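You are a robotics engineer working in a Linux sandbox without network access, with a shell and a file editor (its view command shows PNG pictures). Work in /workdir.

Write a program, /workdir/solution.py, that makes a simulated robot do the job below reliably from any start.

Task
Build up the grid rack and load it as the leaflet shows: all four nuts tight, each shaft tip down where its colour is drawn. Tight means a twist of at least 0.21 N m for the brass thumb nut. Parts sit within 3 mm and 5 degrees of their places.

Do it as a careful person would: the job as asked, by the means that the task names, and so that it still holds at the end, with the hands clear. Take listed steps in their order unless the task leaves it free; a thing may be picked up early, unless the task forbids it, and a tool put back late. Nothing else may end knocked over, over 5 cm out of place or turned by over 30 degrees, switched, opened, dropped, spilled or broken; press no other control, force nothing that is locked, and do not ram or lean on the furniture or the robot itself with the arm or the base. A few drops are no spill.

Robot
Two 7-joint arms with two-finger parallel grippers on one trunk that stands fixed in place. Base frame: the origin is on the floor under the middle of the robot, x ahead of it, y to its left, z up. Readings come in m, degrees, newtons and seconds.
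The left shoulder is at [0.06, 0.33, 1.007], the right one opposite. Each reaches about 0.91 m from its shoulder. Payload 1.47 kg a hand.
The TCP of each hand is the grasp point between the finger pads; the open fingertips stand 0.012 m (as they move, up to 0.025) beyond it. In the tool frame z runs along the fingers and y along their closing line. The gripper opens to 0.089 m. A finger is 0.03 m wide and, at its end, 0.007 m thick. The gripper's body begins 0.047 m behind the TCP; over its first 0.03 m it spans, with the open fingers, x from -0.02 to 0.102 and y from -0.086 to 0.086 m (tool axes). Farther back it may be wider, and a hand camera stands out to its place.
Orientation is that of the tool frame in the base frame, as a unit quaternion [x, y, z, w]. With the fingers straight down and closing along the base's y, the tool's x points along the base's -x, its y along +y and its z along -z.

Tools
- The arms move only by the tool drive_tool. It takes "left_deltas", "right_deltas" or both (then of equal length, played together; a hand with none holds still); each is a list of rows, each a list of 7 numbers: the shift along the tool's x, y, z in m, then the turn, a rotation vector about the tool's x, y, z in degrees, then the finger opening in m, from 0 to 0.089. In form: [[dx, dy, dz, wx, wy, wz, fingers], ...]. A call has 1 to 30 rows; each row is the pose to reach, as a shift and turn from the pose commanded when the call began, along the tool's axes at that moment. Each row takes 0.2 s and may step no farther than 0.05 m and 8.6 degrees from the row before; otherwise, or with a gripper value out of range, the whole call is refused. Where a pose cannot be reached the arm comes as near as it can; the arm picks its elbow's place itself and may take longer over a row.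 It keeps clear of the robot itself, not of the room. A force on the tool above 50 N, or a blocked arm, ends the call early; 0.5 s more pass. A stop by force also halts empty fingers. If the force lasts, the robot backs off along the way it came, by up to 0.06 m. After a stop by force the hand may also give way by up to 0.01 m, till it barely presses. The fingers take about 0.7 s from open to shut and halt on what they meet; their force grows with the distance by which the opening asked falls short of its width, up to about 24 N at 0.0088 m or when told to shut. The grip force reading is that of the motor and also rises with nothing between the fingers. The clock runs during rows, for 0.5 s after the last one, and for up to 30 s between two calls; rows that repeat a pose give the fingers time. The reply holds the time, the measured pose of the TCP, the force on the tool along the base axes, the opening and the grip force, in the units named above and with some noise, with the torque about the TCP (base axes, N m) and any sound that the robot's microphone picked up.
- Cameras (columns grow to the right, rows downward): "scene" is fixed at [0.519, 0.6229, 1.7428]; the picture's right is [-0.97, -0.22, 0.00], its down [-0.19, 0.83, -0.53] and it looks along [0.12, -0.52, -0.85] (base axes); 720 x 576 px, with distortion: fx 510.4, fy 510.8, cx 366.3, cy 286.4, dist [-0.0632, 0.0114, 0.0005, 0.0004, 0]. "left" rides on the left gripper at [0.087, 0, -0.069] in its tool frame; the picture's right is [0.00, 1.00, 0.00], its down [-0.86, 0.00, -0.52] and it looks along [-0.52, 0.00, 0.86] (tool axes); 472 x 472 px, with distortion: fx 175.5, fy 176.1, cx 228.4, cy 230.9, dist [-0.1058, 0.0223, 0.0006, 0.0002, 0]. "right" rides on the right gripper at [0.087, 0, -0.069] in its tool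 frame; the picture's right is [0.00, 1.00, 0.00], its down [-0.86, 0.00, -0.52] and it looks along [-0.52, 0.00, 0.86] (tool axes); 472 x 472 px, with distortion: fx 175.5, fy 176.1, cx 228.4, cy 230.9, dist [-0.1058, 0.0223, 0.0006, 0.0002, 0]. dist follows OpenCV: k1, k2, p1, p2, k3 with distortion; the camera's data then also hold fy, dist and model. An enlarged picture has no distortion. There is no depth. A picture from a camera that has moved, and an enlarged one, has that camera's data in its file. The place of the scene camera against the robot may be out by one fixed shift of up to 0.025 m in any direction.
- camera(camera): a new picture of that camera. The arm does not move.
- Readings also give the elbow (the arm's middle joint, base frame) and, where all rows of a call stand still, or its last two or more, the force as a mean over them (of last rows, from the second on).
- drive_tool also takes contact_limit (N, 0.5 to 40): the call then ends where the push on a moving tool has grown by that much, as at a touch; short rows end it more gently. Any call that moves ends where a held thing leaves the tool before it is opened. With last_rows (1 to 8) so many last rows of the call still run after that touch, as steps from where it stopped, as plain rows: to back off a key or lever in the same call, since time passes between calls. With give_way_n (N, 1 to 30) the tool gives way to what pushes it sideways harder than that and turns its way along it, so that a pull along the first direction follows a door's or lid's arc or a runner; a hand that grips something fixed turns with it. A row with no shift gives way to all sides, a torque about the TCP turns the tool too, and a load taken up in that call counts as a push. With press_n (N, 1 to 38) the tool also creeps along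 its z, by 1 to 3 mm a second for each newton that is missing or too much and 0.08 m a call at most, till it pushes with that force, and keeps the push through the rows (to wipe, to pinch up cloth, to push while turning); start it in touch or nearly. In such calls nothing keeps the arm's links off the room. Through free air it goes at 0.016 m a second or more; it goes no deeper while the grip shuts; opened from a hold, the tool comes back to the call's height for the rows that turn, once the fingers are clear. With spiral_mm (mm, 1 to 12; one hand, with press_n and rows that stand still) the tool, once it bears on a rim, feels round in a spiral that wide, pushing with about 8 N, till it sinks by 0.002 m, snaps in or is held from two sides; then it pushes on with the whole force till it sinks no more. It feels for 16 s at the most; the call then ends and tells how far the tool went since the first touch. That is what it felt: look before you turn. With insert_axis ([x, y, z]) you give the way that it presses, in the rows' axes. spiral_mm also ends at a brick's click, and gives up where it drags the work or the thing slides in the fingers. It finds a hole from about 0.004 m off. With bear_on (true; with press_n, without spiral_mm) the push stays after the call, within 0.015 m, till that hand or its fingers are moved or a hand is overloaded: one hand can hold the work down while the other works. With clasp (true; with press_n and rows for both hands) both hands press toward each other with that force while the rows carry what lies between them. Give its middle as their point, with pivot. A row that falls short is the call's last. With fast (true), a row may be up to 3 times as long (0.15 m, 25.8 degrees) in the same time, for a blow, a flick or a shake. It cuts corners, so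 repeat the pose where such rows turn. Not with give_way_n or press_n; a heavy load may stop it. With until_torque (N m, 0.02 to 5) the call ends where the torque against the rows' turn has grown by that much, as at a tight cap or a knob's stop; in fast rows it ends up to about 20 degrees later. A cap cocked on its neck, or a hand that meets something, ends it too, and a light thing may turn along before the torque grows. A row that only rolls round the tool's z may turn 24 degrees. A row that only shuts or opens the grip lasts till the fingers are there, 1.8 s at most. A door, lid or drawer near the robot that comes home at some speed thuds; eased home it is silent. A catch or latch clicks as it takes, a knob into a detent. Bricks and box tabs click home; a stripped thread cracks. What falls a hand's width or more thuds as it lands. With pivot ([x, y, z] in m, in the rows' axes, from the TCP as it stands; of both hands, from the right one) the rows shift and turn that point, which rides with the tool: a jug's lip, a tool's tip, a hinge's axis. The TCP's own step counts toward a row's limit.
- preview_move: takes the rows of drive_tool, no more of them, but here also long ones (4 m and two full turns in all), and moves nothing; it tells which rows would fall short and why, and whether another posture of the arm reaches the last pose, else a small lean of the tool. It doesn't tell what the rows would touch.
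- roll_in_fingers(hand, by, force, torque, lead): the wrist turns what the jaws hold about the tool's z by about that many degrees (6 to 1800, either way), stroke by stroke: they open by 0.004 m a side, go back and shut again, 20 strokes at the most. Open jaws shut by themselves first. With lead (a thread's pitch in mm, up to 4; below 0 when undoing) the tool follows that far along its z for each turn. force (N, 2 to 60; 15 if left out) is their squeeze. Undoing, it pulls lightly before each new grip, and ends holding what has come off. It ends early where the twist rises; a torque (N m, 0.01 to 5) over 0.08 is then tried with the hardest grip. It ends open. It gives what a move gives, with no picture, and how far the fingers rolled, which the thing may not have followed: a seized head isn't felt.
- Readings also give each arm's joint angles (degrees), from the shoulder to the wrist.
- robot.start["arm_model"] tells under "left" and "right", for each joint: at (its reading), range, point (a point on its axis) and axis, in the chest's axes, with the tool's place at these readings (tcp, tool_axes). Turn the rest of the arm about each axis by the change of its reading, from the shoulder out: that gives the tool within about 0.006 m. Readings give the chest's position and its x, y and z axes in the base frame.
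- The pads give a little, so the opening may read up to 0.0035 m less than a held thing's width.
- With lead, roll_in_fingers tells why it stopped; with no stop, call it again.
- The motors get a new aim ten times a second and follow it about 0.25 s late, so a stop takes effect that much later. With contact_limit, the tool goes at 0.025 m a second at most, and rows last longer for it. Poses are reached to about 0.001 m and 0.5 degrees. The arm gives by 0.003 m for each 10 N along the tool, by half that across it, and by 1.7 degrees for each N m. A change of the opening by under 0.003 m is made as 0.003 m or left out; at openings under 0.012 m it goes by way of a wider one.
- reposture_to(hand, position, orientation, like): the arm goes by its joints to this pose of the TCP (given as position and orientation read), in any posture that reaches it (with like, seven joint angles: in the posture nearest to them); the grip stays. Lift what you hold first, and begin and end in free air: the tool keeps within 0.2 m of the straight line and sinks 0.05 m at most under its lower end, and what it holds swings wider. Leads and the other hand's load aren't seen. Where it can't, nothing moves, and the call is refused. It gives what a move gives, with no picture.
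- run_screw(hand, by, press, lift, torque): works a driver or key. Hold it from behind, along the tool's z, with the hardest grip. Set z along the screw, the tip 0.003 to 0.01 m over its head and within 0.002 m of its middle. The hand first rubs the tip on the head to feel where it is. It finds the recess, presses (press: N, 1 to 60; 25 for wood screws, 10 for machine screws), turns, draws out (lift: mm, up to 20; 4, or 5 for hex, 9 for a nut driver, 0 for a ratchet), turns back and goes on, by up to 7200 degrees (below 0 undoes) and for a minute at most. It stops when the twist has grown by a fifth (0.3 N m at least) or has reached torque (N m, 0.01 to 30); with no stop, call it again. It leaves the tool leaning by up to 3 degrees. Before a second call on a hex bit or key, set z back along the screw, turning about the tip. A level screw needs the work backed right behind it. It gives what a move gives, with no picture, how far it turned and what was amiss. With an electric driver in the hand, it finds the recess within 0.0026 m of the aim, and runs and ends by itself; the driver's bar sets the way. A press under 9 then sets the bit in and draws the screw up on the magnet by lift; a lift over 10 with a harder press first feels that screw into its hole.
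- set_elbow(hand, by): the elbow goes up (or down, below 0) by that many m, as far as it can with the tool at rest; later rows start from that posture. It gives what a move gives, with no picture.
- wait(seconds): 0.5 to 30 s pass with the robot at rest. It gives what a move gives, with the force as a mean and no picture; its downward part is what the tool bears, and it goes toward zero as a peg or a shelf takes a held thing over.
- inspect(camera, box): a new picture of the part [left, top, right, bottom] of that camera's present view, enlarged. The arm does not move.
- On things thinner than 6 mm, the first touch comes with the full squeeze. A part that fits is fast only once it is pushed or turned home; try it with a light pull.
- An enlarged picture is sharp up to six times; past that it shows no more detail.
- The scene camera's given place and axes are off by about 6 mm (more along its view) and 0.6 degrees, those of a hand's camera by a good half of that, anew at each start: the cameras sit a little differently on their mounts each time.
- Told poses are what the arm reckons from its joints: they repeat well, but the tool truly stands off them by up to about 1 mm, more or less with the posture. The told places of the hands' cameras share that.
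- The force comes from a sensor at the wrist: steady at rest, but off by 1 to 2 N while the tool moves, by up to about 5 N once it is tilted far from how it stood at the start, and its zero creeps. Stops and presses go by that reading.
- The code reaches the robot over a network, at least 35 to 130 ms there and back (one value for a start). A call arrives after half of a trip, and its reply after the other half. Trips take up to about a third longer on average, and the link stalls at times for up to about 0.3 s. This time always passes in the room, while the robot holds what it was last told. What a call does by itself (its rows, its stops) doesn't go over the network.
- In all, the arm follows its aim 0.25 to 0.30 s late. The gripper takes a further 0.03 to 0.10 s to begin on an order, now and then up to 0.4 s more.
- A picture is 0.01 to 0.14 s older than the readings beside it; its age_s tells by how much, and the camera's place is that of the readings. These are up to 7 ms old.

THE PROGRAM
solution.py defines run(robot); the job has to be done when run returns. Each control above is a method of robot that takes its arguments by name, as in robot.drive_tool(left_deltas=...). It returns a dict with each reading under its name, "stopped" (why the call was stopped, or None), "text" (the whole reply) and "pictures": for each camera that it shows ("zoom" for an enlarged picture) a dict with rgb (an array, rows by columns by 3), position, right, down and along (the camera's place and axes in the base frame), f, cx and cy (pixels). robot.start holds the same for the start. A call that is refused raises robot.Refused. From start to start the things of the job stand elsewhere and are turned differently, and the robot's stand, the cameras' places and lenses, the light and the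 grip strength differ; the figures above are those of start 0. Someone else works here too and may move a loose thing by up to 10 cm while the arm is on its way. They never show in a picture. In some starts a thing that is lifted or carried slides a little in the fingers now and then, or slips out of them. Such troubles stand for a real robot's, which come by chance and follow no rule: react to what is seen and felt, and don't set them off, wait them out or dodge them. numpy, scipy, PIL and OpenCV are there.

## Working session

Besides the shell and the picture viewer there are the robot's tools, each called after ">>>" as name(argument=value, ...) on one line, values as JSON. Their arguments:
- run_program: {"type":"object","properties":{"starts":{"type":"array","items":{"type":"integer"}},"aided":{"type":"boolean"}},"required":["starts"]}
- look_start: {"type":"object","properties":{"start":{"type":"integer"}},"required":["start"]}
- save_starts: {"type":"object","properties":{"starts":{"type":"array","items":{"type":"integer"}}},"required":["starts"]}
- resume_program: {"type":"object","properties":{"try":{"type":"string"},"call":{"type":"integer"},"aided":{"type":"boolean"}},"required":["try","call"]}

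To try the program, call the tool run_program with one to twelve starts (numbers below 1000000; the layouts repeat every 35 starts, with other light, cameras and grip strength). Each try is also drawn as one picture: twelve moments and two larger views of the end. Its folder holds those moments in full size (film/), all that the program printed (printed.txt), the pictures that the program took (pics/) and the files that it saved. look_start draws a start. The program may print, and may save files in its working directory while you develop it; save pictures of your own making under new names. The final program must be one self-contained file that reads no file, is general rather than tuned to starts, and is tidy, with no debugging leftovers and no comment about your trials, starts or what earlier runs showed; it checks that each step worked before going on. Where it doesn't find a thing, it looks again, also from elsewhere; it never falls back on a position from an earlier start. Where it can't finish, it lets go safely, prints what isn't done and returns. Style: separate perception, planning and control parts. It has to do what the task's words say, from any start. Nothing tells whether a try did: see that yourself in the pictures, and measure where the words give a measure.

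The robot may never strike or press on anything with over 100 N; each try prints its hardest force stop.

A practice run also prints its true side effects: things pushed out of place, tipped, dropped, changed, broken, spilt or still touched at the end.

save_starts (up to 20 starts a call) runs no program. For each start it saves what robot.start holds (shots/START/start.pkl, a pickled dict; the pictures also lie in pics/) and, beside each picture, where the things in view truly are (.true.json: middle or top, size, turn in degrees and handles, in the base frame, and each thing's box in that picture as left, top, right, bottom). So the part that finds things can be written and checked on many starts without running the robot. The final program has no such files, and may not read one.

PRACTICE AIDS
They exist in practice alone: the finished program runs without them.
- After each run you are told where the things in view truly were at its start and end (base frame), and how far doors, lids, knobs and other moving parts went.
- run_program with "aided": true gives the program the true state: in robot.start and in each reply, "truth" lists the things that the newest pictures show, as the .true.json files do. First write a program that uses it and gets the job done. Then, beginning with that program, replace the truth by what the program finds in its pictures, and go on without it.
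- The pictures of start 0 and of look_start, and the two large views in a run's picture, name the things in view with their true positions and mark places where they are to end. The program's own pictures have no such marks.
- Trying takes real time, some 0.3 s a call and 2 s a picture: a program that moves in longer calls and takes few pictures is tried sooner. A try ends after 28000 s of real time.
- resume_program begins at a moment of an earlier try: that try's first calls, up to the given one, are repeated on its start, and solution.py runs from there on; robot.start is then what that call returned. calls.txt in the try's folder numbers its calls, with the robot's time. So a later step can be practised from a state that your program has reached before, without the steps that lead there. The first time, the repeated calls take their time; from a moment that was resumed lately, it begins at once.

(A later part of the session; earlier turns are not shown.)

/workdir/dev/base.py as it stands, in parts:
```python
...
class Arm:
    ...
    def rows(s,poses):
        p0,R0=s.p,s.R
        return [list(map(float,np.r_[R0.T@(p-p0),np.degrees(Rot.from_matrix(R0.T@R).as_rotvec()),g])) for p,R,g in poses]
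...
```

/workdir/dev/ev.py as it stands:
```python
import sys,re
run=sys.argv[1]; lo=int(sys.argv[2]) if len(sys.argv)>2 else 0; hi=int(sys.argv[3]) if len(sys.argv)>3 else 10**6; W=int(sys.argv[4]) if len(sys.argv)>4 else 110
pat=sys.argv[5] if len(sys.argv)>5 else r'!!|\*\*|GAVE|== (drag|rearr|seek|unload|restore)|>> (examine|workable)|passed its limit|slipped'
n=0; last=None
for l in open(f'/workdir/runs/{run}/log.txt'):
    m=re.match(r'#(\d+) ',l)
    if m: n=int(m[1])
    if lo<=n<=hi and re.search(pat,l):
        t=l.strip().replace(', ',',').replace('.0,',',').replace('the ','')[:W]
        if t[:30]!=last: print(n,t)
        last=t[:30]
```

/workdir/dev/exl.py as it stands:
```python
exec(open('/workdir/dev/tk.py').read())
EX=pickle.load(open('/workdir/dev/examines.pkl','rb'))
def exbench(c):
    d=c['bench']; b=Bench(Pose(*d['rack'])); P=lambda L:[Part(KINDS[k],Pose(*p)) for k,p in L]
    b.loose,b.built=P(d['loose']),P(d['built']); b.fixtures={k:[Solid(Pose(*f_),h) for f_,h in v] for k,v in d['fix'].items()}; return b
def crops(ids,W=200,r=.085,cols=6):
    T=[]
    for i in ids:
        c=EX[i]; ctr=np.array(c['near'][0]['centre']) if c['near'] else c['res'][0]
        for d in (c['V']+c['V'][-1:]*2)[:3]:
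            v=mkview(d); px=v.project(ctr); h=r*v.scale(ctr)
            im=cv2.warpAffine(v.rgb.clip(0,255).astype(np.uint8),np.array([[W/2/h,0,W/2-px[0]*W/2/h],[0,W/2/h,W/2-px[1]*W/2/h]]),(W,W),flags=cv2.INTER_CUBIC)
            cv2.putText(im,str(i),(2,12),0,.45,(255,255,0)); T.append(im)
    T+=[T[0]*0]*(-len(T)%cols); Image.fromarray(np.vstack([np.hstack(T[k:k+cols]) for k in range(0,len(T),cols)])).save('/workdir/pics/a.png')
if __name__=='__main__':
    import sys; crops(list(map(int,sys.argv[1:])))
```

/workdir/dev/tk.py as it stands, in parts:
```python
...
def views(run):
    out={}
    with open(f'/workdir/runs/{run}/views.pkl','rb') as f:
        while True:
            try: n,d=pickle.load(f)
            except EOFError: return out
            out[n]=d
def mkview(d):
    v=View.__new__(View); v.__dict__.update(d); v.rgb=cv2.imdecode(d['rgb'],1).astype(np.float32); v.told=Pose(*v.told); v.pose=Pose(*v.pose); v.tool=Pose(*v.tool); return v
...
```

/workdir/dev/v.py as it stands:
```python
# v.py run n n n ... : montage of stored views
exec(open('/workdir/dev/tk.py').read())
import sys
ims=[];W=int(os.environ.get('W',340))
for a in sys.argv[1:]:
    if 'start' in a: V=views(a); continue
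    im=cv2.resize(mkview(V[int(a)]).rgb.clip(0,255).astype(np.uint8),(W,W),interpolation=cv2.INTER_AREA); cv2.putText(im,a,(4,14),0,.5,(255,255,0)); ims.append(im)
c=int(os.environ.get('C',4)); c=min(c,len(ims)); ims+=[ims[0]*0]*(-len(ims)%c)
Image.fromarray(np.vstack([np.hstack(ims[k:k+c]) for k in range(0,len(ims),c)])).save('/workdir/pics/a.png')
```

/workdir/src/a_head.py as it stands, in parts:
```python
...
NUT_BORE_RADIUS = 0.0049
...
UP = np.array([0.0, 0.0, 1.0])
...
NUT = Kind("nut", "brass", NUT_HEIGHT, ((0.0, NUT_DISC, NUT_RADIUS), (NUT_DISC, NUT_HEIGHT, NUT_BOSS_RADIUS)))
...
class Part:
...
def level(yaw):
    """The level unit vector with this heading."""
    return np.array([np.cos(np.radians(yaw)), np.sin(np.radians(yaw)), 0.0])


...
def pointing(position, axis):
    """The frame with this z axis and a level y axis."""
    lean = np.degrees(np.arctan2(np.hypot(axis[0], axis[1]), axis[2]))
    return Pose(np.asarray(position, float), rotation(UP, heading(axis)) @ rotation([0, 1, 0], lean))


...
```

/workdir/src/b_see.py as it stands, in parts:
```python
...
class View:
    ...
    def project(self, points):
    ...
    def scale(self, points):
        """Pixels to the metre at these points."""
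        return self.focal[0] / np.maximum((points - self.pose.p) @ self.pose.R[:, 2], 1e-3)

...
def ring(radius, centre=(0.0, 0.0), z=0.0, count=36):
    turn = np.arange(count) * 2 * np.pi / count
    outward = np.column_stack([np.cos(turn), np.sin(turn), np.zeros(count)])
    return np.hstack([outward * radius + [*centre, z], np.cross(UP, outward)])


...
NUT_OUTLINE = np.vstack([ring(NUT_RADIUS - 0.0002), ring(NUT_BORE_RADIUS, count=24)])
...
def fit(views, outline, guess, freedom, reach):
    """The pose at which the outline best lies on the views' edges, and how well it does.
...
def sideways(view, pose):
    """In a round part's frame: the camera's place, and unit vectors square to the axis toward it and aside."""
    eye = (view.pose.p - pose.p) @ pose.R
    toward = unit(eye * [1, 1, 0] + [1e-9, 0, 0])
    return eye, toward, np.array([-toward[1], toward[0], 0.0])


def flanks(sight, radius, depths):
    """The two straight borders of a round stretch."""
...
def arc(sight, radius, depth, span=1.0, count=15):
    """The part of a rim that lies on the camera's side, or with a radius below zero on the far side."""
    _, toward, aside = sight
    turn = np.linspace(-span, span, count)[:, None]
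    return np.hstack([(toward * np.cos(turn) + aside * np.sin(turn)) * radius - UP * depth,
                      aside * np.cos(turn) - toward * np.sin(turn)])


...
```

```bash
cd /workdir; python3 dev/ev.py 029_start106 700 740 190 '!!|\*\*|GAVE|slipped|== |>> (examine)|   T|^#7(1[7-9]|2[0-4]) ' | head -40; echo; python3 dev/ev.py 029_start113 1925 2270 150 '!!|\*\*|GAVE|slipped|== (pick|seek|inst|rearr)|>> (examine).*ax|passed its' | head -50; cat runs/029_start106/printed.txt | head -20
```

```text
700 T ded shaft [0.71,-0.356,0.78] yaw 0.0 tilt 90 [0.756,0.804]
704 ** swing left 5.6766179185555945
704 == pass_shaft [P([9.8,0,-10.0] z[0.699,0,-0.715])]
704 == present [Hand function]
707 T ded shaft [0.648,-0.223,0.914] yaw 115.0 tilt 0 [0.824,1.004]
710 T ded shaft [0.649,-0.222,0.914] yaw 115.0 tilt 2 [0.823,1.005]
717 #717 t1651 drive_tool {'right_deltas': 1} p[0.6451,-0.2341,0.929] q[-71,79,76,109,28,43,-118] F[0.1,0.2,0.7] T[-0.15,0.08,-0.06] w0.0605 g0.0
718 #718 t1653 drive_tool {'right_deltas': 7} p[0.6139,-0.3503,0.9254] q[-82,76,72,105,25,59,-116] F[0,0.1,0.9] T[-0.18,0.08,-0.07] w0.0605 g0.2
718 ** true held blue [-53.3,1.8,53.7] ax[0.702,-0.007,-0.712]
719 #719 t1655 drive_tool {'right_deltas': 6} p[0.7023,-0.3193,0.9499] q[-67,69,72,94,24,49,-107] F[0,0,0.8] T[-0.17,0.09,-0.07] w0.0605 g0.0
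719 == present [Hand function]
719 ** drop at row 31
720 #720 t1661 drive_tool {'left_deltas': 20} p[0.6393,-0.057,0.916] q[35,28,4,108,40,-5,-40] F[0.3,-2.3,-4.5] T[0.12,-0.04,0.15] w0.0432 g23.2
721 #721 t1664 drive_tool {'left_deltas': 14} p[0.6547,0.1395,0.9178] q[-26,24,49,127,28,-13,-47] F[0.3,-2.1,-1.4] T[0.14,-0.1,0.2] w0.0547 g0.0 heard: thud
722 #722 t1666 wait {'seconds': 0.5} p[0.6547,0.1399,0.9182] q[-26,24,49,127,28,-13,-47] F[0.4,-1.9,-1.7] T[0.1,-0.11,0.17] w0.0547 g0.0 heard: thud
723 #723 t1667 drive_tool {'left_deltas': 1} p[0.6547,0.1399,0.9182] q[-26,24,49,127,28,-13,-47] F[0.5,-2,-1.7] T[0.12,-0.11,0.18] w0.0 g19.5
723 !! present blue shaft slipped out of fingers
724 #724 t1669 drive_tool {'left_deltas': 9} p[0.6542,0.1392,0.9782] q[-27,14,49,126,30,-3,-44] F[0.4,-1.8,-1.6] T[0.11,-0.1,0.16] w0.0 g19.3
725 == install [blue shaft [0.0413 0.0792 0.158] method]
725 == seek [blue shaft [653.1,141.7,842.2]]
730 >> examine  -> None 0.4s
732 >> examine  -> None 0.2s
735 >> examine  -> None 0.5s

1926 ** drop at row 4
1929 !! present red shaft slipped out of fingers
1931 == install [red shaft [-0.0413 -0.0792 0.158] method]
1931 == seek [red shaft [693.5,-210.6,846.4]]
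1942 >> examine  -> red s[680.5,-189.4,833.1] ax[-0.069,0.223,0.972] 5.0s
1942 == rearrange [red s[680.5,-189.4,833.1] ax[-0.069,0.223,0.972]]
1942 == pick [red s[680.5,-189.4,833.1] ax[-0.069,0.223,0.972] G(right P([680,-195.3,863.9] z[-0.035,0.526,-0.85]) sp12.5 m3.2)]
1950 !! pick fingers missed red shaft
1951 == install [red shaft [-0.0413 -0.0792 0.158] method]
1951 == seek [red shaft [680.5,-189.4,833.1]]
1959 >> examine  -> red s[619.5,-193.2,754.5] ax[-0.958,0.238,0.161] 4.5s
1959 == rearrange [red s[619.5,-193.2,754.5] ax[-0.958,0.238,0.161]]
1959 == pick [red s[619.5,-193.2,754.5] ax[-0.958,0.238,0.161] G(left P([548.6,-178,779.3] z[0.382,0.06,-0.922]) sp12.5 m-2.9)]
1970 #1970 t4162 drive_tool {'left_deltas': 11} p[0.5875,0.1245,0.8888] q[22,20,-11,110,45,53,-107] F[0.5,-0.3,-8.3] T[0.48,-0.03,-0.02] w0.0476 g28.8 stop
1970 !! put_down left hand did not get where it was sent (stopped in row 6 (left hand): force on tool passed its limit at 59 N (readings are from after sto
1970 == install [red shaft [-0.0413 -0.0792 0.158] method]
1974 !! put_down red shaft slipped out of fingers
1976 == install [red shaft [-0.0413 -0.0792 0.158] method]
1976 == seek [red shaft [575.7,42.4,788.6]]
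2009 == rearrange [red s[662.7,-529.5,779.0] ax[1,0.016,0.0]]
2009 ** swing -5.927207703300877
2009 == pick [red s[662.7,-529.5,779.0] ax[1,0.016,0.0] G(right P([669.7,-526.7,794.4] z[0.41,-0.152,-0.899]) sp3.1 m-3.0)]
2015 ** true held red s[-12.7,0.9,11.8] ax[0.912,-0.003,0.409]
2016 !! put_down red shaft slipped out of fingers
2017 == install [red shaft [-0.0413 -0.0792 0.158] method]
2017 == seek [red shaft [658.5,-533.2,882.0]]
2025 >> examine  -> red s[655.2,-530.6,779.2] ax[1,0.013,-0.007] 4.4s
2025 == pick [red s[655.2,-530.6,779.2] ax[1,0.013,-0.007] G(right P([671.3,-528.1,791.9] z[-0.004,-0.174,-0.985]) sp2.8 m-1.4)]
2111 !! insert_shaft red shaft did not go in
2112 == install [red shaft [-0.0413 -0.0792 0.158] method]
2175 == install [blue shaft [-0.0413 0 0.158] method]
2175 == pick [blue [662.1,-471.9,779.0] ax[1,-0.008,0.0] G(right P([678.1,-472,777.0] z[-0,0,-1.0]) sp10.9 m10.3)]
2242 == install [red shaft [-0.0413 0.0792 0.158] method]
2242 == seek [red shaft [715.2,281,779.7]]
2266 !! install no red shaft was found
2266 == install [red shaft [-0.0413 0.0792 0.158] method]
2266 == seek [red shaft [716.3,280.3,779.0]]
GAVE UP 1061 load shaft 5 no blue shaft was found
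GAVE UP 1222 check the finished rack a blue shaft is no longer seen in its place
end 14
```

```bash
cd /workdir; for r in 53 54 109 117; do echo "--- $r"; python3 dev/ev.py 029_start$r 40 125 150 '!!|\*\*|GAVE|slipped|== (pick|seek|rearr|drag)|>> (examine.*ax|refit)|   T' | head -16; done; W=290 python3 dev/v.py 029_start53 49 029_start54 49 029_start109 47 029_start117 49
```

```text
--- 53
47 == rearrange [nut[831.4,130.4,747.8] ax[0,0,1.0]]
47 == drag [nut[831.4,130.4,747.8] ax[0,0,1.0]]
49 T thumb nut [0.83,0.13,0.748] yaw -48.0 tilt 3 [0.739,0.757]
49 >> refit [nut[831.4,130.4,747.8] ax[0,0,1.0]] -> None 0.0s
49 !! drag nut was not where it had been
50 == seek [nut [831.4,130.4,747.8]]
57 >> examine  -> nut[831.1,129.8,747.8] ax[0.101,0.003,0.995] 3.0s
57 == rearrange [nut[831.1,129.8,747.8] ax[0.101,0.003,0.995]]
57 == drag [nut[831.1,129.8,747.8] ax[0.101,0.003,0.995]]
60 T thumb nut [0.83,0.13,0.748] yaw -48.0 tilt 3 [0.739,0.757]
60 >> refit [nut[831.1,129.8,747.8] ax[0.101,0.003,0.995]] -> nut[831.1,130,747.8] ax[0.101,0.003,0.995] 0.1s
66 == seek [nut [831.1,129.8,747.8]]
75 >> examine  -> nut[830.3,127.2,747.9] ax[0.119,0.02,0.993] 3.2s
75 == rearrange [nut[830.3,127.2,747.9] ax[0.119,0.02,0.993]]
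75 == drag [nut[830.3,127.2,747.9] ax[0.119,0.02,0.993]]
78 T thumb nut [0.829,0.127,0.748] yaw -46.0 tilt 3 [0.739,0.757]
--- 54
45 == rearrange [nut[862.5,102.4,747.7] ax[0,0,1.0]]
45 == pick [nut[862.5,102.4,747.7] ax[0,0,1.0] G(left P([856.6,101.4,771.9] z[0.633,0.112,-0.766]) sp12.1 m9.9)]
49 >> refit [nut[862.5,102.4,747.7] ax[0,0,1.0]] -> None 0.0s
49 !! pick nut was not where it had been
50 == seek [nut [862.5,102.4,747.7]]
56 >> examine  -> nut[924.8,68.6,746.2] ax[-0.049,0.02,0.999] 2.5s
56 == rearrange [nut[924.8,68.6,746.2] ax[-0.049,0.02,0.999]]
56 == drag [nut[924.8,68.6,746.2] ax[-0.049,0.02,0.999]]
56 !! drag there is no room to move a nut
57 == rearrange [nut[924.8,68.6,746.2] ax[-0.049,0.02,0.999]]
57 == drag [nut[924.8,68.6,746.2] ax[-0.049,0.02,0.999]]
57 !! drag there is no room to move a nut
57 == rearrange [nut[924.8,68.6,746.2] ax[-0.049,0.02,0.999]]
57 == drag [nut[924.8,68.6,746.2] ax[-0.049,0.02,0.999]]
57 !! drag there is no room to move a nut
57 == rearrange [nut[924.8,68.6,746.2] ax[-0.049,0.02,0.999]]
--- 109
45 == rearrange [nut[830.5,100.7,748.2] ax[0,0,1.0]]
45 == drag [nut[830.5,100.7,748.2] ax[0,0,1.0]]
47 T thumb nut [0.83,0.102,0.748] yaw 55.0 tilt 3 [0.739,0.757]
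47 >> refit [nut[830.5,100.7,748.2] ax[0,0,1.0]] -> None 0.0s
47 !! drag nut was not where it had been
48 == seek [nut [830.5,100.7,748.2]]
56 >> examine  -> nut[830.4,102.4,748.0] ax[0.068,-0.014,0.998] 2.4s
56 == rearrange [nut[830.4,102.4,748.0] ax[0.068,-0.014,0.998]]
56 == drag [nut[830.4,102.4,748.0] ax[0.068,-0.014,0.998]]
61 T thumb nut [0.83,0.102,0.748] yaw 55.0 tilt 3 [0.739,0.757]
61 >> refit [nut[830.4,102.4,748.0] ax[0.068,-0.014,0.998]] -> None 0.0s
69 == seek [nut [830.4,102.4,748.0]]
78 >> examine  -> nut[829.6,104.2,747.9] ax[0.113,0.007,0.994] 3.2s
78 == rearrange [nut[829.6,104.2,747.9] ax[0.113,0.007,0.994]]
78 == drag [nut[829.6,104.2,747.9] ax[0.113,0.007,0.994]]
82 T thumb nut [0.829,0.103,0.748] yaw 43.0 tilt 3 [0.739,0.757]
--- 117
47 == rearrange [nut[870.1,201.7,747.3] ax[0,0,1.0]]
47 == drag [nut[870.1,201.7,747.3] ax[0,0,1.0]]
49 T thumb nut [0.867,0.199,0.747] yaw -29.0 tilt 0 [0.74,0.755]
49 >> refit [nut[870.1,201.7,747.3] ax[0,0,1.0]] -> None 0.0s
49 !! drag nut was not where it had been
50 == seek [nut [870.1,201.7,747.3]]
56 >> examine  -> nut[867.4,198.3,745.9] ax[-0.003,0.025,1.0] 3.3s
56 == rearrange [nut[867.4,198.3,745.9] ax[-0.003,0.025,1.0]]
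56 == drag [nut[867.4,198.3,745.9] ax[-0.003,0.025,1.0]]
58 T thumb nut [0.867,0.199,0.747] yaw -29.0 tilt 0 [0.74,0.755]
58 >> refit [nut[867.4,198.3,745.9] ax[-0.003,0.025,1.0]] -> None 0.0s
64 == seek [nut [867.4,198.3,745.9]]
73 >> examine  -> nut[873.9,234.6,755.8] ax[0.291,0.82,-0.493] 4.3s
73 == rearrange [nut[873.9,234.6,755.8] ax[0.291,0.82,-0.493]]
73 !! rearrange there is no room to take nut
74 == rearrange [nut[873.9,234.6,755.8] ax[0.291,0.82,-0.493]]
```

View /workdir/pics/a.png

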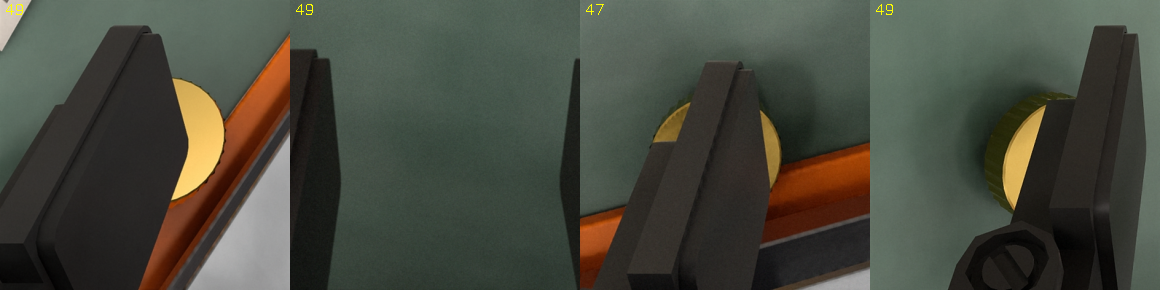

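```bash
cd /workdir; P='!!|\*\*|GAVE|slipped|== (pick|seek|rearr|drag)|>> (examine.*ax|refit)|   T'; python3 dev/ev.py 029_start35 275 300 150 "$P" | head -9;  python3 dev/ev.py 029_start76 375 440 150 "$P" | head -24; python3 dev/ev.py 029_start53 57 66 210 '^#' ; python3 dev/ev.py 029_start109 58 69 210 '^#'; python3 dev/ev.py 029_start117 57 64 210 '^#'
```

```text
278 T ll spacer [0.794,-0.038,0.834] yaw -120.0 tilt 0 [0.78,0.887]
278 T thumb nut [0.794,-0.039,0.905] yaw 35.0 tilt 0 [0.897,0.912]
279 == pick [nut[560.1,201.9,746.9] ax[0,0,1.0] G(left P([551.8,203.4,770.6] z[0.696,-0.123,-0.707]) sp15.0 m11.2)]
283 T thumb nut [0.555,0.179,0.747] yaw 125.0 tilt 0 [0.74,0.755]
283 >> refit [nut[560.1,201.9,746.9] ax[0,0,1.0]] -> None 0.0s
283 !! pick nut was not where it had been
284 == seek [nut [560.1,201.9,746.9]]
294 >> examine  -> nut[555.1,179.3,753.2] ax[0.075,0.029,-0.997] 4.6s
294 == rearrange [nut[555.1,179.3,753.2] ax[0.075,0.029,-0.997]]
377 T ll spacer [0.794,-0.04,0.834] yaw -116.0 tilt 0 [0.78,0.887]
377 T thumb nut [0.794,-0.039,0.905] yaw 22.0 tilt 0 [0.897,0.912]
378 == pick [nut[570.7,42.8,745.6] ax[0,0,1.0] G(left P([563.4,47,769.2] z[0.612,-0.354,-0.707]) sp15.0 m10.8)]
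382 >> refit [nut[570.7,42.8,745.6] ax[0,0,1.0]] -> None 0.0s
382 !! pick nut was not where it had been
383 == seek [nut [570.7,42.8,745.6]]
391 >> examine  -> nut[587.4,107.8,751.7] ax[-0.037,0.106,-0.994] 3.5s
391 == rearrange [nut[587.4,107.8,751.7] ax[-0.037,0.106,-0.994]]
391 == pick [nut[587.4,107.8,751.7] ax[-0.037,0.106,-0.994] G(right P([586.9,108,768.6] z[0.21,-0.342,-0.916]) sp8.9 m3.7)]
396 T thumb nut [0.586,0.108,0.747] yaw -94.0 tilt 0 [0.74,0.755]
396 >> refit [nut[587.4,107.8,751.7] ax[-0.037,0.106,-0.994]] -> nut[586.2,108.4,751.8] ax[-0.037,0.106,-0.994] 0.1s
400 ** drop at row 8
403 !! put_down nut slipped out of fingers
404 == seek [nut [565.8,105.8,849.6]]
415 >> examine  -> nut[530.3,156.1,749.8] ax[0.824,-0.29,-0.487] 6.3s
415 == rearrange [nut[530.3,156.1,749.8] ax[0.824,-0.29,-0.487]]
415 == pick [nut[530.3,156.1,749.8] ax[0.824,-0.29,-0.487] G(left P([529.7,156.3,766.3] z[0.177,-0.062,-0.982]) sp13.5 m10.8)]
419 T thumb nut [0.531,0.156,0.754] yaw 69.0 tilt 90 [0.735,0.773]
419 >> refit [nut[530.3,156.1,749.8] ax[0.824,-0.29,-0.487]] -> nut[528.6,156.7,750.7] ax[0.856,-0.183,-0.484] 0.1s
428 == seek [nut [577.4,208.7,755.8]]
438 >> examine  -> nut[568.8,209.9,747.6] ax[-0.031,0.008,-0.999] 5.4s
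438 !! install nut had to be moved first
439 == rearrange [nut[568.8,209.9,747.6] ax[-0.031,0.008,-0.999]]
439 == drag [nut[568.8,209.9,747.6] ax[-0.031,0.008,-0.999]]
57 #57 inspect {'camera': 'left','box': [136,92,316,273]}
58 #58 t139 drive_tool {'left_deltas': 30,'contact_limit': 12.0} p[0.8439,0.1497,0.8215] q[0,66,16,53,26,38,21] F[0.4,0.8,1.9] T[0.09,0.18,-0.07] w0.0198 g0.0
59 #59 t140 drive_tool {'left_deltas': 4,'contact_limit': 12.0} p[0.8442,0.1498,0.8139] q[0,66,16,53,26,38,21] F[0.4,0.8,1.8] T[0.08,0.17,-0.07] w0.0198 g0.0
60 #60 inspect {'camera': 'left','box': [155,226,222,294]}
61 #61 t142 drive_tool {'left_deltas': 5} p[0.8435,0.1489,0.7932] q[0,69,16,52,27,36,20] F[0.6,0.9,1.7] T[0.05,0.18,-0.1] w0.0198 g0.2
62 #62 t144 drive_tool {'left_deltas': 4} p[0.8432,0.1496,0.7923] q[0,69,16,52,26,37,20] F[0.2,0.8,2.1] T[0.09,0.16,-0.07] w0.0198 g0.0
63 #63 t145 drive_tool {'left_deltas': 4} p[0.8435,0.1493,0.7936] q[0,69,16,52,26,37,20] F[0.5,0.5,1.6] T[0.1,0.17,-0.07] w0.0198 g0.1
64 #64 t148 drive_tool {'left_deltas': 17,'contact_limit': 3.0} p[0.8442,0.1496,0.785] q[0,70,16,51,26,37,20] F[0.9,0.4,2.9] T[0.11,0.19,-0.07] w0.0198 g0.1 stopped in row 12 (left hand): CONTACT
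65 #65 t152 drive_tool {'left_deltas': 19,'press_n': 6,'insert_axis': [0.00032189582827169536,-0.6418998379283982,0.7667884287406611]} p[0.856,0.2186,0.7728] q[-5,75,16,43,25,43,16] F[-0.3,-2.2,6.0] T[0.35,0.37,0.
66 #66 t154 drive_tool {'left_deltas': 7} p[0.8557,0.2193,0.8036] q[-5,71,16,46,26,44,17] F[0.3,0.9,1.8] T[0.07,0.15,-0.06] w0.0198 g0.1
58 #58 t133 reposture_to {'hand': 'left'} p[0.7982,0.1021,1.0814] q[12,45,9,46,-2,61,20] F[0,0.2,0.0] T[-0.03,0,-0.01] w0.0888 g0.2
59 #59 t144 drive_tool {'left_deltas': 30,'contact_limit': 12.0} p[0.8362,0.0903,0.8166] q[12,64,8,54,-2,32,18] F[0,0,0.0] T[0,0.01,0.01] w0.0195 g0.1
60 #60 t146 drive_tool {'left_deltas': 3,'contact_limit': 12.0} p[0.8361,0.0905,0.8164] q[12,64,8,54,-2,32,18] F[0.1,0.2,0.2] T[-0.01,0.04,0.0] w0.0195 g0.1
61 #61 inspect {'camera': 'left','box': [169,239,234,304]}
62 #62 t147 drive_tool {'left_deltas': 5} p[0.8359,0.0909,0.7969] q[12,66,8,54,-2,30,18] F[0,0.3,0.0] T[-0.03,0.01,-0.01] w0.0195 g0.0
63 #63 t149 drive_tool {'left_deltas': 4} p[0.8365,0.0898,0.7969] q[12,67,8,53,-2,31,19] F[0.1,0.3,0.3] T[-0.04,0.02,-0.02] w0.0195 g0.1
64 #64 t150 drive_tool {'left_deltas': 4} p[0.8359,0.0909,0.7974] q[12,66,8,54,-1,30,18] F[0,0.2,0.1] T[-0.01,0,-0.01] w0.0195 g0.0
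65 #65 t154 drive_tool {'left_deltas': 17,'contact_limit': 3.0} p[0.8363,0.0908,0.787] q[12,67,8,54,-1,30,18] F[-0.2,0.4,0.8] T[-0.04,0.05,-0.03] w0.0195 g0.0 stopped in row 15 (left hand): CONTACT
66 #66 t155 drive_tool {'left_deltas': 6,'contact_limit': 3.0} p[0.8367,0.0904,0.7869] q[12,68,8,53,-2,30,18] F[0.2,0.5,0.8] T[-0.04,0.04,-0.03] w0.0195 g0.0 stopped in row 5 (left hand): CONTACT
67 #67 t157 drive_tool {'left_deltas': 6,'contact_limit': 3.0} p[0.8366,0.0903,0.7869] q[12,68,8,53,-2,30,18] F[0.5,0.4,0.7] T[-0.01,0,-0.01] w0.0195 g0.0 stopped in row 5 (left hand): CONTACT
68 #68 t159 drive_tool {'left_deltas': 9,'press_n': 6,'insert_axis': [-0.4335007280926911,-0.2517517687484935,0.8652734629440055]} p[0.8459,0.1067,0.7806] q[11,70,8,49,-1,32,16] F[-1,-0.6,2.9] T[-0.04,0.06,-0.01] 
69 #69 t161 drive_tool {'left_deltas': 7} p[0.8461,0.1077,0.8121] q[11,67,8,50,-1,34,16] F[0.1,0.2,0.1] T[-0.03,0.02,-0.02] w0.0195 g0.1
57 #57 t158 drive_tool {'left_deltas': 14} p[0.8673,0.2097,0.8158] q[-16,72,39,56,12,28,-26] F[-0.1,-0.3,-0.2] T[0.02,-0.03,0.02] w0.0205 g0.1
58 #58 inspect {'camera': 'left','box': [160,243,224,308]}
59 #59 t160 drive_tool {'left_deltas': 5} p[0.8676,0.21,0.7944] q[-16,75,39,54,12,28,-27] F[-0.4,0,-0.3] T[-0.03,-0.06,0.01] w0.0205 g0.0
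60 #60 t162 drive_tool {'left_deltas': 4} p[0.8679,0.2099,0.7954] q[-16,74,39,56,12,26,-27] F[-0.1,-0.5,-0.3] T[0.03,-0.03,0.04] w0.0205 g0.1
61 #61 t163 drive_tool {'left_deltas': 4} p[0.8677,0.2101,0.7944] q[-16,75,39,54,12,28,-27] F[-0.4,-0.4,0.0] T[0.04,-0.03,0.05] w0.0205 g0.0
62 #62 t165 drive_tool {'left_deltas': 16,'contact_limit': 3.0} p[0.8681,0.2097,0.7895] q[-16,76,39,54,12,28,-28] F[0.3,-0.2,1.1] T[-0.01,0.03,-0.04] w0.0201 g0.1 stopped in row 10 (left hand): CONTACT
63 #63 t169 drive_tool {'left_deltas': 12,'press_n': 6,'insert_axis': [-0.5399202656765544,-0.5431319472717021,0.6430348315329485]} p[0.8765,0.252,0.784] q[-17,79,39,47,12,33,-30] F[1,1,2.0] T[0.08,0.17,-0.1] w0.0
64 #64 t171 drive_tool {'left_deltas': 7} p[0.8752,0.2491,0.8121] q[-18,75,39,50,12,33,-28] F[0.1,0.1,-0.2] T[-0.01,0,-0.03] w0.0215 g0.1
```

```bash
cd /workdir; export OMP_NUM_THREADS=1; cat > dev/t16.py <<'E'
import sys; __name__='x'
exec(open('/workdir/dev/exl.py').read())
print([(i,c['near'] and c['near'][0]['tilt']) for i,c in enumerate(EX) if c['kind']=='nut' and len(c['V'])==3])
crops([161,147,146,56,57,145],W=200,r=.025)
E
python3 dev/t16.py
```

```text
[(16, 3), (17, 3), (18, 38), (42, 0), (43, 0), (55, 0), (56, 90), (73, 0), (75, 0), (78, 3), (79, 3), (80, 0), (81, 0), (82, 3), (106, 0), (107, 0), (109, 0), (145, 0), (146, 90), (147, 180), (161, 180)]
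```

View /workdir/pics/a.png

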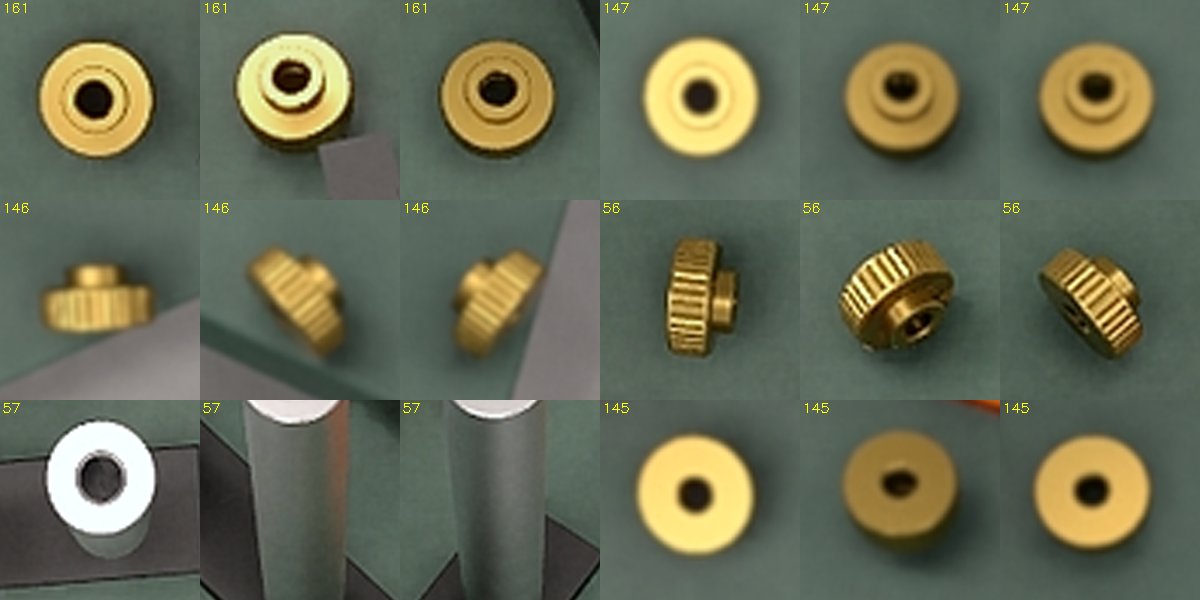

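```bash
cd /workdir; export OMP_NUM_THREADS=1; cat > dev/t16.py <<'E'
import sys; __name__='x'
exec(open('/workdir/dev/exl.py').read())
def mk(disc,boss):
    def outline(view,pose):
        sight=eye,toward,_=sideways(view,pose); aside=eye@toward; rows=[]
        for top,bot,r in((0,disc,.014),(disc,.015,boss)):
            if aside>abs(eye[2])*.3: rows.append(flanks(sight,r,np.linspace(top,bot,7)[1:-1]))
        if abs(eye[2])<aside*.8:
            rows+=[arc(sight,.014,0,1.3,19),arc(sight,.014,disc,1.3,19),arc(sight,boss,.015,1.3,11)]
        elif eye[2]<0: rows+=[ring(.0138,z=-disc),ring(boss,z=-.015,count=24),ring(NUT_BORE_RADIUS,z=-.015,count=24)]
        else: rows+=[NUT_OUTLINE]
        return np.vstack(rows)
    return outline
for i in 161,147,56,146:
    c=EX[i]; V=[mkview(d) for d in c['V']]; t=c['near'][0]; best=[]
    for disc in(.008,.009,.010,.011):
        for boss in(.0075,):
            r=[]
            for ax in ([-UP] if t['tilt']>170 else [level(t['yaw']+k) for k in(0,90,180,270)] if 0 else [level(k) for k in range(0,360,15)]):
                p,q=fit(V,mk(disc,boss),pointing(t['centre']+ax*.0075,ax),(.005,.005,.005,12,12,0),.002); r.append((round(q,2),(Part(NUT,p).middle-t['centre']).round(4).tolist(),int(Part(NUT,p).lean)))
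            print(i,disc,max(r))
E
python3 dev/t16.py
```

```text
161 0.008 (np.float64(0.7), [-0.0001, 0.0008, 0.0045], 178)
161 0.009 (np.float64(0.76), [-0.0003, 0.0009, 0.0043], 179)
161 0.01 (np.float64(0.81), [-0.0004, 0.0009, 0.0037], 179)
161 0.011 (np.float64(0.79), [-0.0005, 0.0009, 0.0028], 179)
147 0.008 (np.float64(0.63), [0.0008, 0.0, 0.0012], 179)
147 0.009 (np.float64(0.54), [0.0007, -0.0, 0.0002], 177)
147 0.01 (np.float64(0.63), [0.0009, 0.0001, -0.0012], 177)
147 0.011 (np.float64(0.69), [0.001, -0.0001, -0.0022], 175)
56 0.008 (np.float64(0.57), [0.0005, -0.0016, -0.0032], 91)
56 0.009 (np.float64(0.66), [0.0007, -0.0007, -0.0024], 87)
56 0.01 (np.float64(0.64), [0.0007, -0.0006, -0.0021], 90)
56 0.011 (np.float64(0.61), [0.0001, -0.003, -0.0004], 100)
146 0.008 (np.float64(0.62), [0.0008, 0.0003, -0.0021], 78)
146 0.009 (np.float64(0.66), [0.001, 0.0001, -0.0013], 86)
146 0.01 (np.float64(0.61), [0.0005, 0.0, -0.0014], 85)
146 0.011 (np.float64(0.55), [-0.0008, -0.0, -0.0036], 82)
```

```bash
cd /workdir; P='!!|== (pick|rearr|drag)|>> (examine.*ax|refit)|press_n|contact_limit|   T th'; python3 dev/ev.py 028_start18 40 140 175 "$P" | head -30; echo; python3 dev/ev.py 027_start4 40 90 175 "$P" | head -14; echo;  python3 dev/ev.py 027_start12 40 90 175 "$P" | head -14; grep -n "def drag" -A22 old/src_027/e_job.py | head -40
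```

```text
45 == rearrange [nut[830.1,102,746.5] ax[0,0,1.0]]
45 == drag [nut[830.1,102,746.5] ax[0,0,1.0]]
47 T thumb nut [0.83,0.102,0.748] yaw 55.0 tilt 3 [0.739,0.757]
47 >> refit [nut[830.1,102,746.5] ax[0,0,1.0]] -> nut[830.6,103.1,746.5] ax[0,0,1.0] 0.1s
51 #51 t102 drive_tool {'left_deltas': 17,'contact_limit': 3.0} p[0.8341,0.1157,0.7828] q[14,71,6,44,-20,43,28] F[-0.4,0.1,0.7] T[-0.03,0,-0.01] w0.0197 g0.0 stopped in row 16 (l
52 #52 t104 drive_tool {'left_deltas': 9,'press_n': 6,'insert_axis': [-0.4220205335096396,0.0219790843027394,0.9063198051181779]} p[0.8446,0.1306,0.7819] q[13,73,7,40,-20,44,26] 
62 >> examine  -> nut[829.9,112.6,747.1] ax[0.064,0.007,0.998] 2.9s
62 == rearrange [nut[829.9,112.6,747.1] ax[0.064,0.007,0.998]]
62 == drag [nut[829.9,112.6,747.1] ax[0.064,0.007,0.998]]
64 T thumb nut [0.83,0.112,0.748] yaw 47.0 tilt 3 [0.739,0.757]
64 >> refit [nut[829.9,112.6,747.1] ax[0.064,0.007,0.998]] -> None 0.0s
64 !! drag nut was not where it had been
71 >> examine  -> nut[829.9,112.8,747.3] ax[0.065,0.001,0.998] 2.5s
71 == rearrange [nut[829.9,112.8,747.3] ax[0.065,0.001,0.998]]

47 == rearrange [nut[867.7,201.8,746.9] ax[0,0,1.0]]
47 == drag [nut[867.7,201.8,746.9] ax[0,0,1.0]]
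49 T thumb nut [0.867,0.199,0.747] yaw -29.0 tilt 0 [0.74,0.755]
49 >> refit [nut[867.7,201.8,746.9] ax[0,0,1.0]] -> nut[866.8,198,746.9] ax[0,0,1.0] 0.1s
52 #52 t112 drive_tool {'left_deltas': 16,'contact_limit': 3.0} p[0.8883,0.2388,0.7738] q[0,75,12,46,-1,26,-21] F[1.1,0,1.6] T[0.08,0.15,0.01] w0.0848 g0.0 stopped in row 16 (lef
53 #53 t115 drive_tool {'left_deltas': 12,'press_n': 6,'insert_axis': [-0.5731905239590803,0.0309120069975563,0.8188388553719816]} p[0.8819,0.2753,0.7716] q[-5,72,14,52,-1,24,-25
63 >> examine  -> nut[860.1,235.4,745.8] ax[-0.078,0.02,0.997] 2.9s
63 == rearrange [nut[860.1,235.4,745.8] ax[-0.078,0.02,0.997]]
63 == drag [nut[860.1,235.4,745.8] ax[-0.078,0.02,0.997]]
65 T thumb nut [0.86,0.235,0.747] yaw -30.0 tilt 0 [0.74,0.755]
65 >> refit [nut[860.1,235.4,745.8] ax[-0.078,0.02,0.997]] -> None 0.0s
65 !! drag nut was not where it had been
73 >> examine  -> nut[859.8,235.6,746.1] ax[-0.017,0.018,1.0] 2.5s
73 == pick [space[582.5,291.2,798.4] ax[0,0,1.0] G(left P([582.5,291.2,837.4] z[0.784,0,-0.621]) sp12.2 m11.7)]
273:    def drag(self, nut):
274-        """Hooks a fingertip into a nut's bore and draws it to where there is more room."""
275-        drags = nut_drags(self.models, nut, self.bench)
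276-        if not drags:
277-            raise Failure("there is no room to move a nut")
278-        drag = drags[0]
279-        hand = self.use(drag.side)
280-        hand.travel([shifted(drag.pose, UP * 0.03), drag.pose, shifted(drag.pose, drag.shift)], drag.opening)
281-        over = shifted(drag.pose, self.close_look(drag.side, nut).middle - nut.middle + UP * 0.01)
282-        hand.settle(over, 0.0004)
283-        hand.feel_to(shifted(over, -UP * 0.016), 3.0, 0.001)
284-        hand.wipe(drag.shift, 6.0)
285-        hand.float_to(shifted(hand.pose, UP * 0.033), step=0.01)
286-        self.seek_lost()
287-
288-    def measure_held(self, hand):
289-        """Finds the round part in a hand; whether it lies there about as it was thought to."""
290-        eye, load = self.eyes[hand.side], hand.load
291-        seen = None
292-        if load.lean < 8 and unit(at(hand.pose, *CAMERA_IN_TOOL) - load.pose.p)[2] > 0.8:
293-            seen = find_end_on(eye.zoom(load.pose.p, load.kind.stretches[0][2] + 0.012), load)
294-        seen = seen or find_held(eye.zoom((load.pose.p + hand.pose.p) / 2, 0.06), load, hand.pose)
295-        if seen is None:
```

```bash
cd /workdir; grep -n "def nut_drags" -B8 -A36 old/src_027/c_plan.py; W=400 python3 dev/v.py 029_start53 52 54 56
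```

```text
573-    return [(grip, down) for _, grip, down in sorted(found, key=lambda entry: -entry[0])]
574-
575-
576-DRAG_AXES = np.array([tool_axes(swing, tilt) @ rotation(UP, roll) for swing in range(-90, 91, 10)
577-                      for tilt in range(25, 66, 5) for roll in (-30, -15, -3, 3, 15, 30)])
578-DRAG_SINK = 0.003
579-
580-
581:def nut_drags(models, nut, bench):
582-    """Ways to hook the corner of one fingertip into a nut's bore and drag it to more room, best first."""
583-    bench = bench.without(nut)
584-    bore = nut.middle + UP * NUT_HEIGHT / 2
585-    shifts = [level(yaw) * length for yaw in range(0, 360, 20) for length in (0.02, 0.04, 0.07, 0.11)]
586-    shifts = [shift for shift in shifts
587-              if clearance(nut.middle + np.outer(np.linspace(0.4, 1, 7), shift), NUT_RADIUS, bench.obstacles()) > 0.003
588-              and (nut.middle + shift - bench.rack.p) @ bench.rack.R[:, 0] > TABLE_FRONT + 0.04]
589-
590-    @functools.lru_cache(maxsize=None)
591-    def space_after(*shift):
592-        return nut_space(models, Part(NUT, upright(bore + shift, 0.0)), bench)
593-
594-    before, drags = space_after(0.0, 0.0, 0.0), []
595-    for model, opening in itertools.product(models, (0.02, 0.05, 0.085)):
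596-        axes = rotation(UP, model.bearing(bore)) @ DRAG_AXES
597-        hooks = pad_corners(opening, FINGER_THICKNESS / 2) @ axes.transpose(0, 2, 1)
598-        poses = Pose(bore - hooks[np.arange(len(hooks)), hooks[:, :, 2].argmin(1)], axes)
599-        space = np.min([room(model, shifted(poses, UP * rise), opening, bench) for rise in (-DRAG_SINK, 0.03)], axis=0)
600-        poses = among(poses, [k for k in np.argsort(-space)[:40] if space[k] > LEAST_SPACE])
601-        for shift in shifts if len(poses.p) else []:
602-            way = [shift * share - UP * DRAG_SINK for share in np.linspace(0, 1, 7)] + [UP * 0.03, shift + UP * 0.03]
603-            space = np.min([room(model, shifted(poses, step), opening, bench) for step in way], axis=0)
604-            after = space_after(*shift) if space.max() > LEAST_SPACE else before
605-            if after > before + 0.002:
606-                merit = min(space.max(), 0.01) + min(after, 0.01) - 0.02 * np.linalg.norm(shift)
607-                drags.append(Drag(model.side, among(poses, space.argmax()), opening, shift, merit))
608-    return sorted(drags, key=lambda drag: -drag.merit)
609-
610-
611-def turning_axes(model, foot, bench):
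612-    """Heading, tilt and half stroke with which an arm best turns a nut with its pads at this point; or None."""
613-    yaw = model.bearing(foot)
614-    for half, tilt in ((65, 0), (55, 10), (50, 20), (45, 30), (35, 30), (35, 40), (30, 48)):
615-        stroke = [tool_at(foot, yaw + swing, tilt, nut_pads(tilt)) for swing in np.linspace(-half, half, 7)]
616-        way = [shifted(stroke[3], UP * 0.03), *stroke]
617-        if (model.spare_reach(stacked(way)).min() > 0.015Traceback (most recent call last):
  File "/workdir/dev/v.py", line 7, in <module>
    im=cv2.resize(mkview(V[int(a)]).rgb.clip(0,255).astype(np.uint8),(W,W),interpolation=cv2.INTER_AREA); cv2.putText(im,a,(4,14),0,.5,(255,255,0)); ims.append(im)
                         ~^^^^^^^^
KeyError: 52
```

View /workdir/pics/a.png

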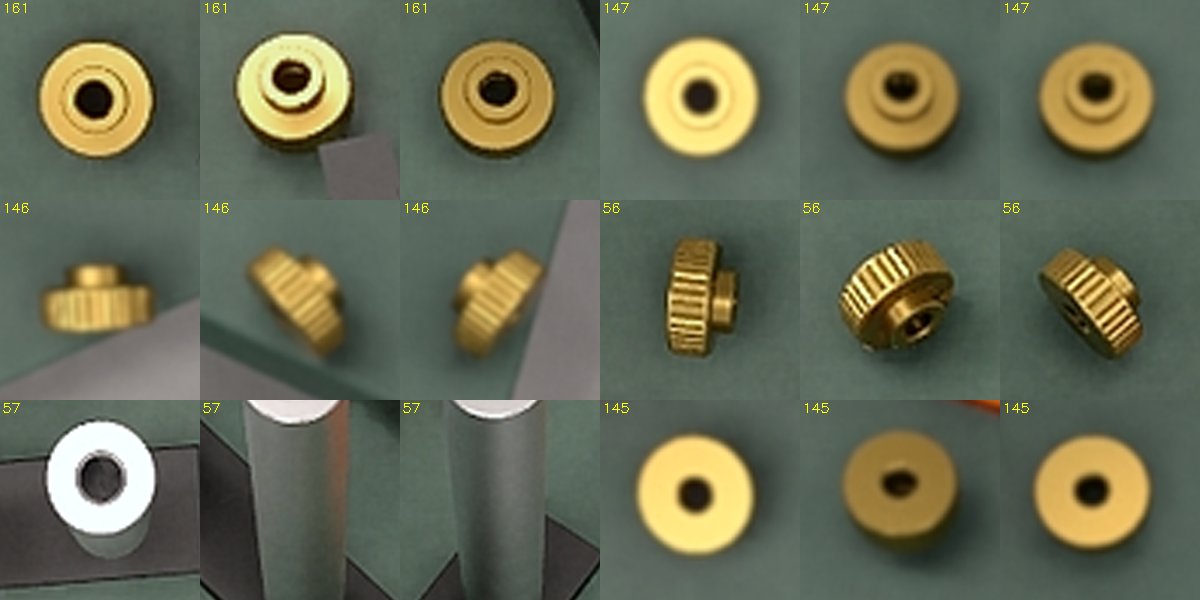

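```bash
cd /workdir; grep -vE '^#' runs/028_start18/log.txt | cut -c1-170 | head -30; grep -E 'press_n' runs/028_start18/log.txt | cut -c1-330; python3 - <<'E'
exec(open('/workdir/dev/tk.py').read())
V=views('029_start53'); T=[]
for n in [k for k in V if 50<k<58]:
    v=mkview(V[n]); c=np.array([.83,.13,.75]); px=v.project(c); h=.07*v.scale(c); W=380
    T.append(cv2.warpAffine(v.rgb.clip(0,255).astype(np.uint8),np.array([[W/2/h,0,W/2-px[0]*W/2/h],[0,W/2/h,W/2-px[1]*W/2/h]]),(W,W),flags=cv2.INTER_CUBIC))
Image.fromarray(np.hstack(T)).save('pics/a.png')
E
```

```text
#11 t35 drive_tool {'left_deltas': 9, 'press_n': 6.0, 'insert_axis': [-0.0014095435358210562, -0.7060042035105684, 0.7082062396028632]} p[0.8436, 0.1251, 0.7831] q[0, 78, 22, 38, 27, 46, 10] F[-3.7, 4.2, 3.9] T[-0.27, -0.19, -0.03] w0.0196 g0.1 
#20 t49 drive_tool {'left_deltas': 9, 'press_n': 6.0, 'insert_axis': [-0.001149352841465877, -0.7072623081332139, 0.7069502857217924]} p[0.8467, 0.1398, 0.7773] q[1, 86, 22, 24, 24, 54, 12] F[-1.8, 0.5, 2.4] T[-0.17, -0.09, 0.07] w0.02 g0.0 left hand out of reach, approached as far as the arm can: row 9 (row 9: the arm is stretc
#30 t63 drive_tool {'left_deltas': 8, 'press_n': 6.0, 'insert_axis': [0.0021132694398718933, -0.7057683337902438, 0.7084395479581986]} p[0.8495, 0.1353, 0.7804] q[0, 85, 26, 26, 19, 51, 13] F[-1.4, 1.6, 3.5] T[-0.06, -0.07, 0.06] w0.0196 g0.1 left hand out of reach, approached as far as the arm can: row 5 (row 5: the arm is stre
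```

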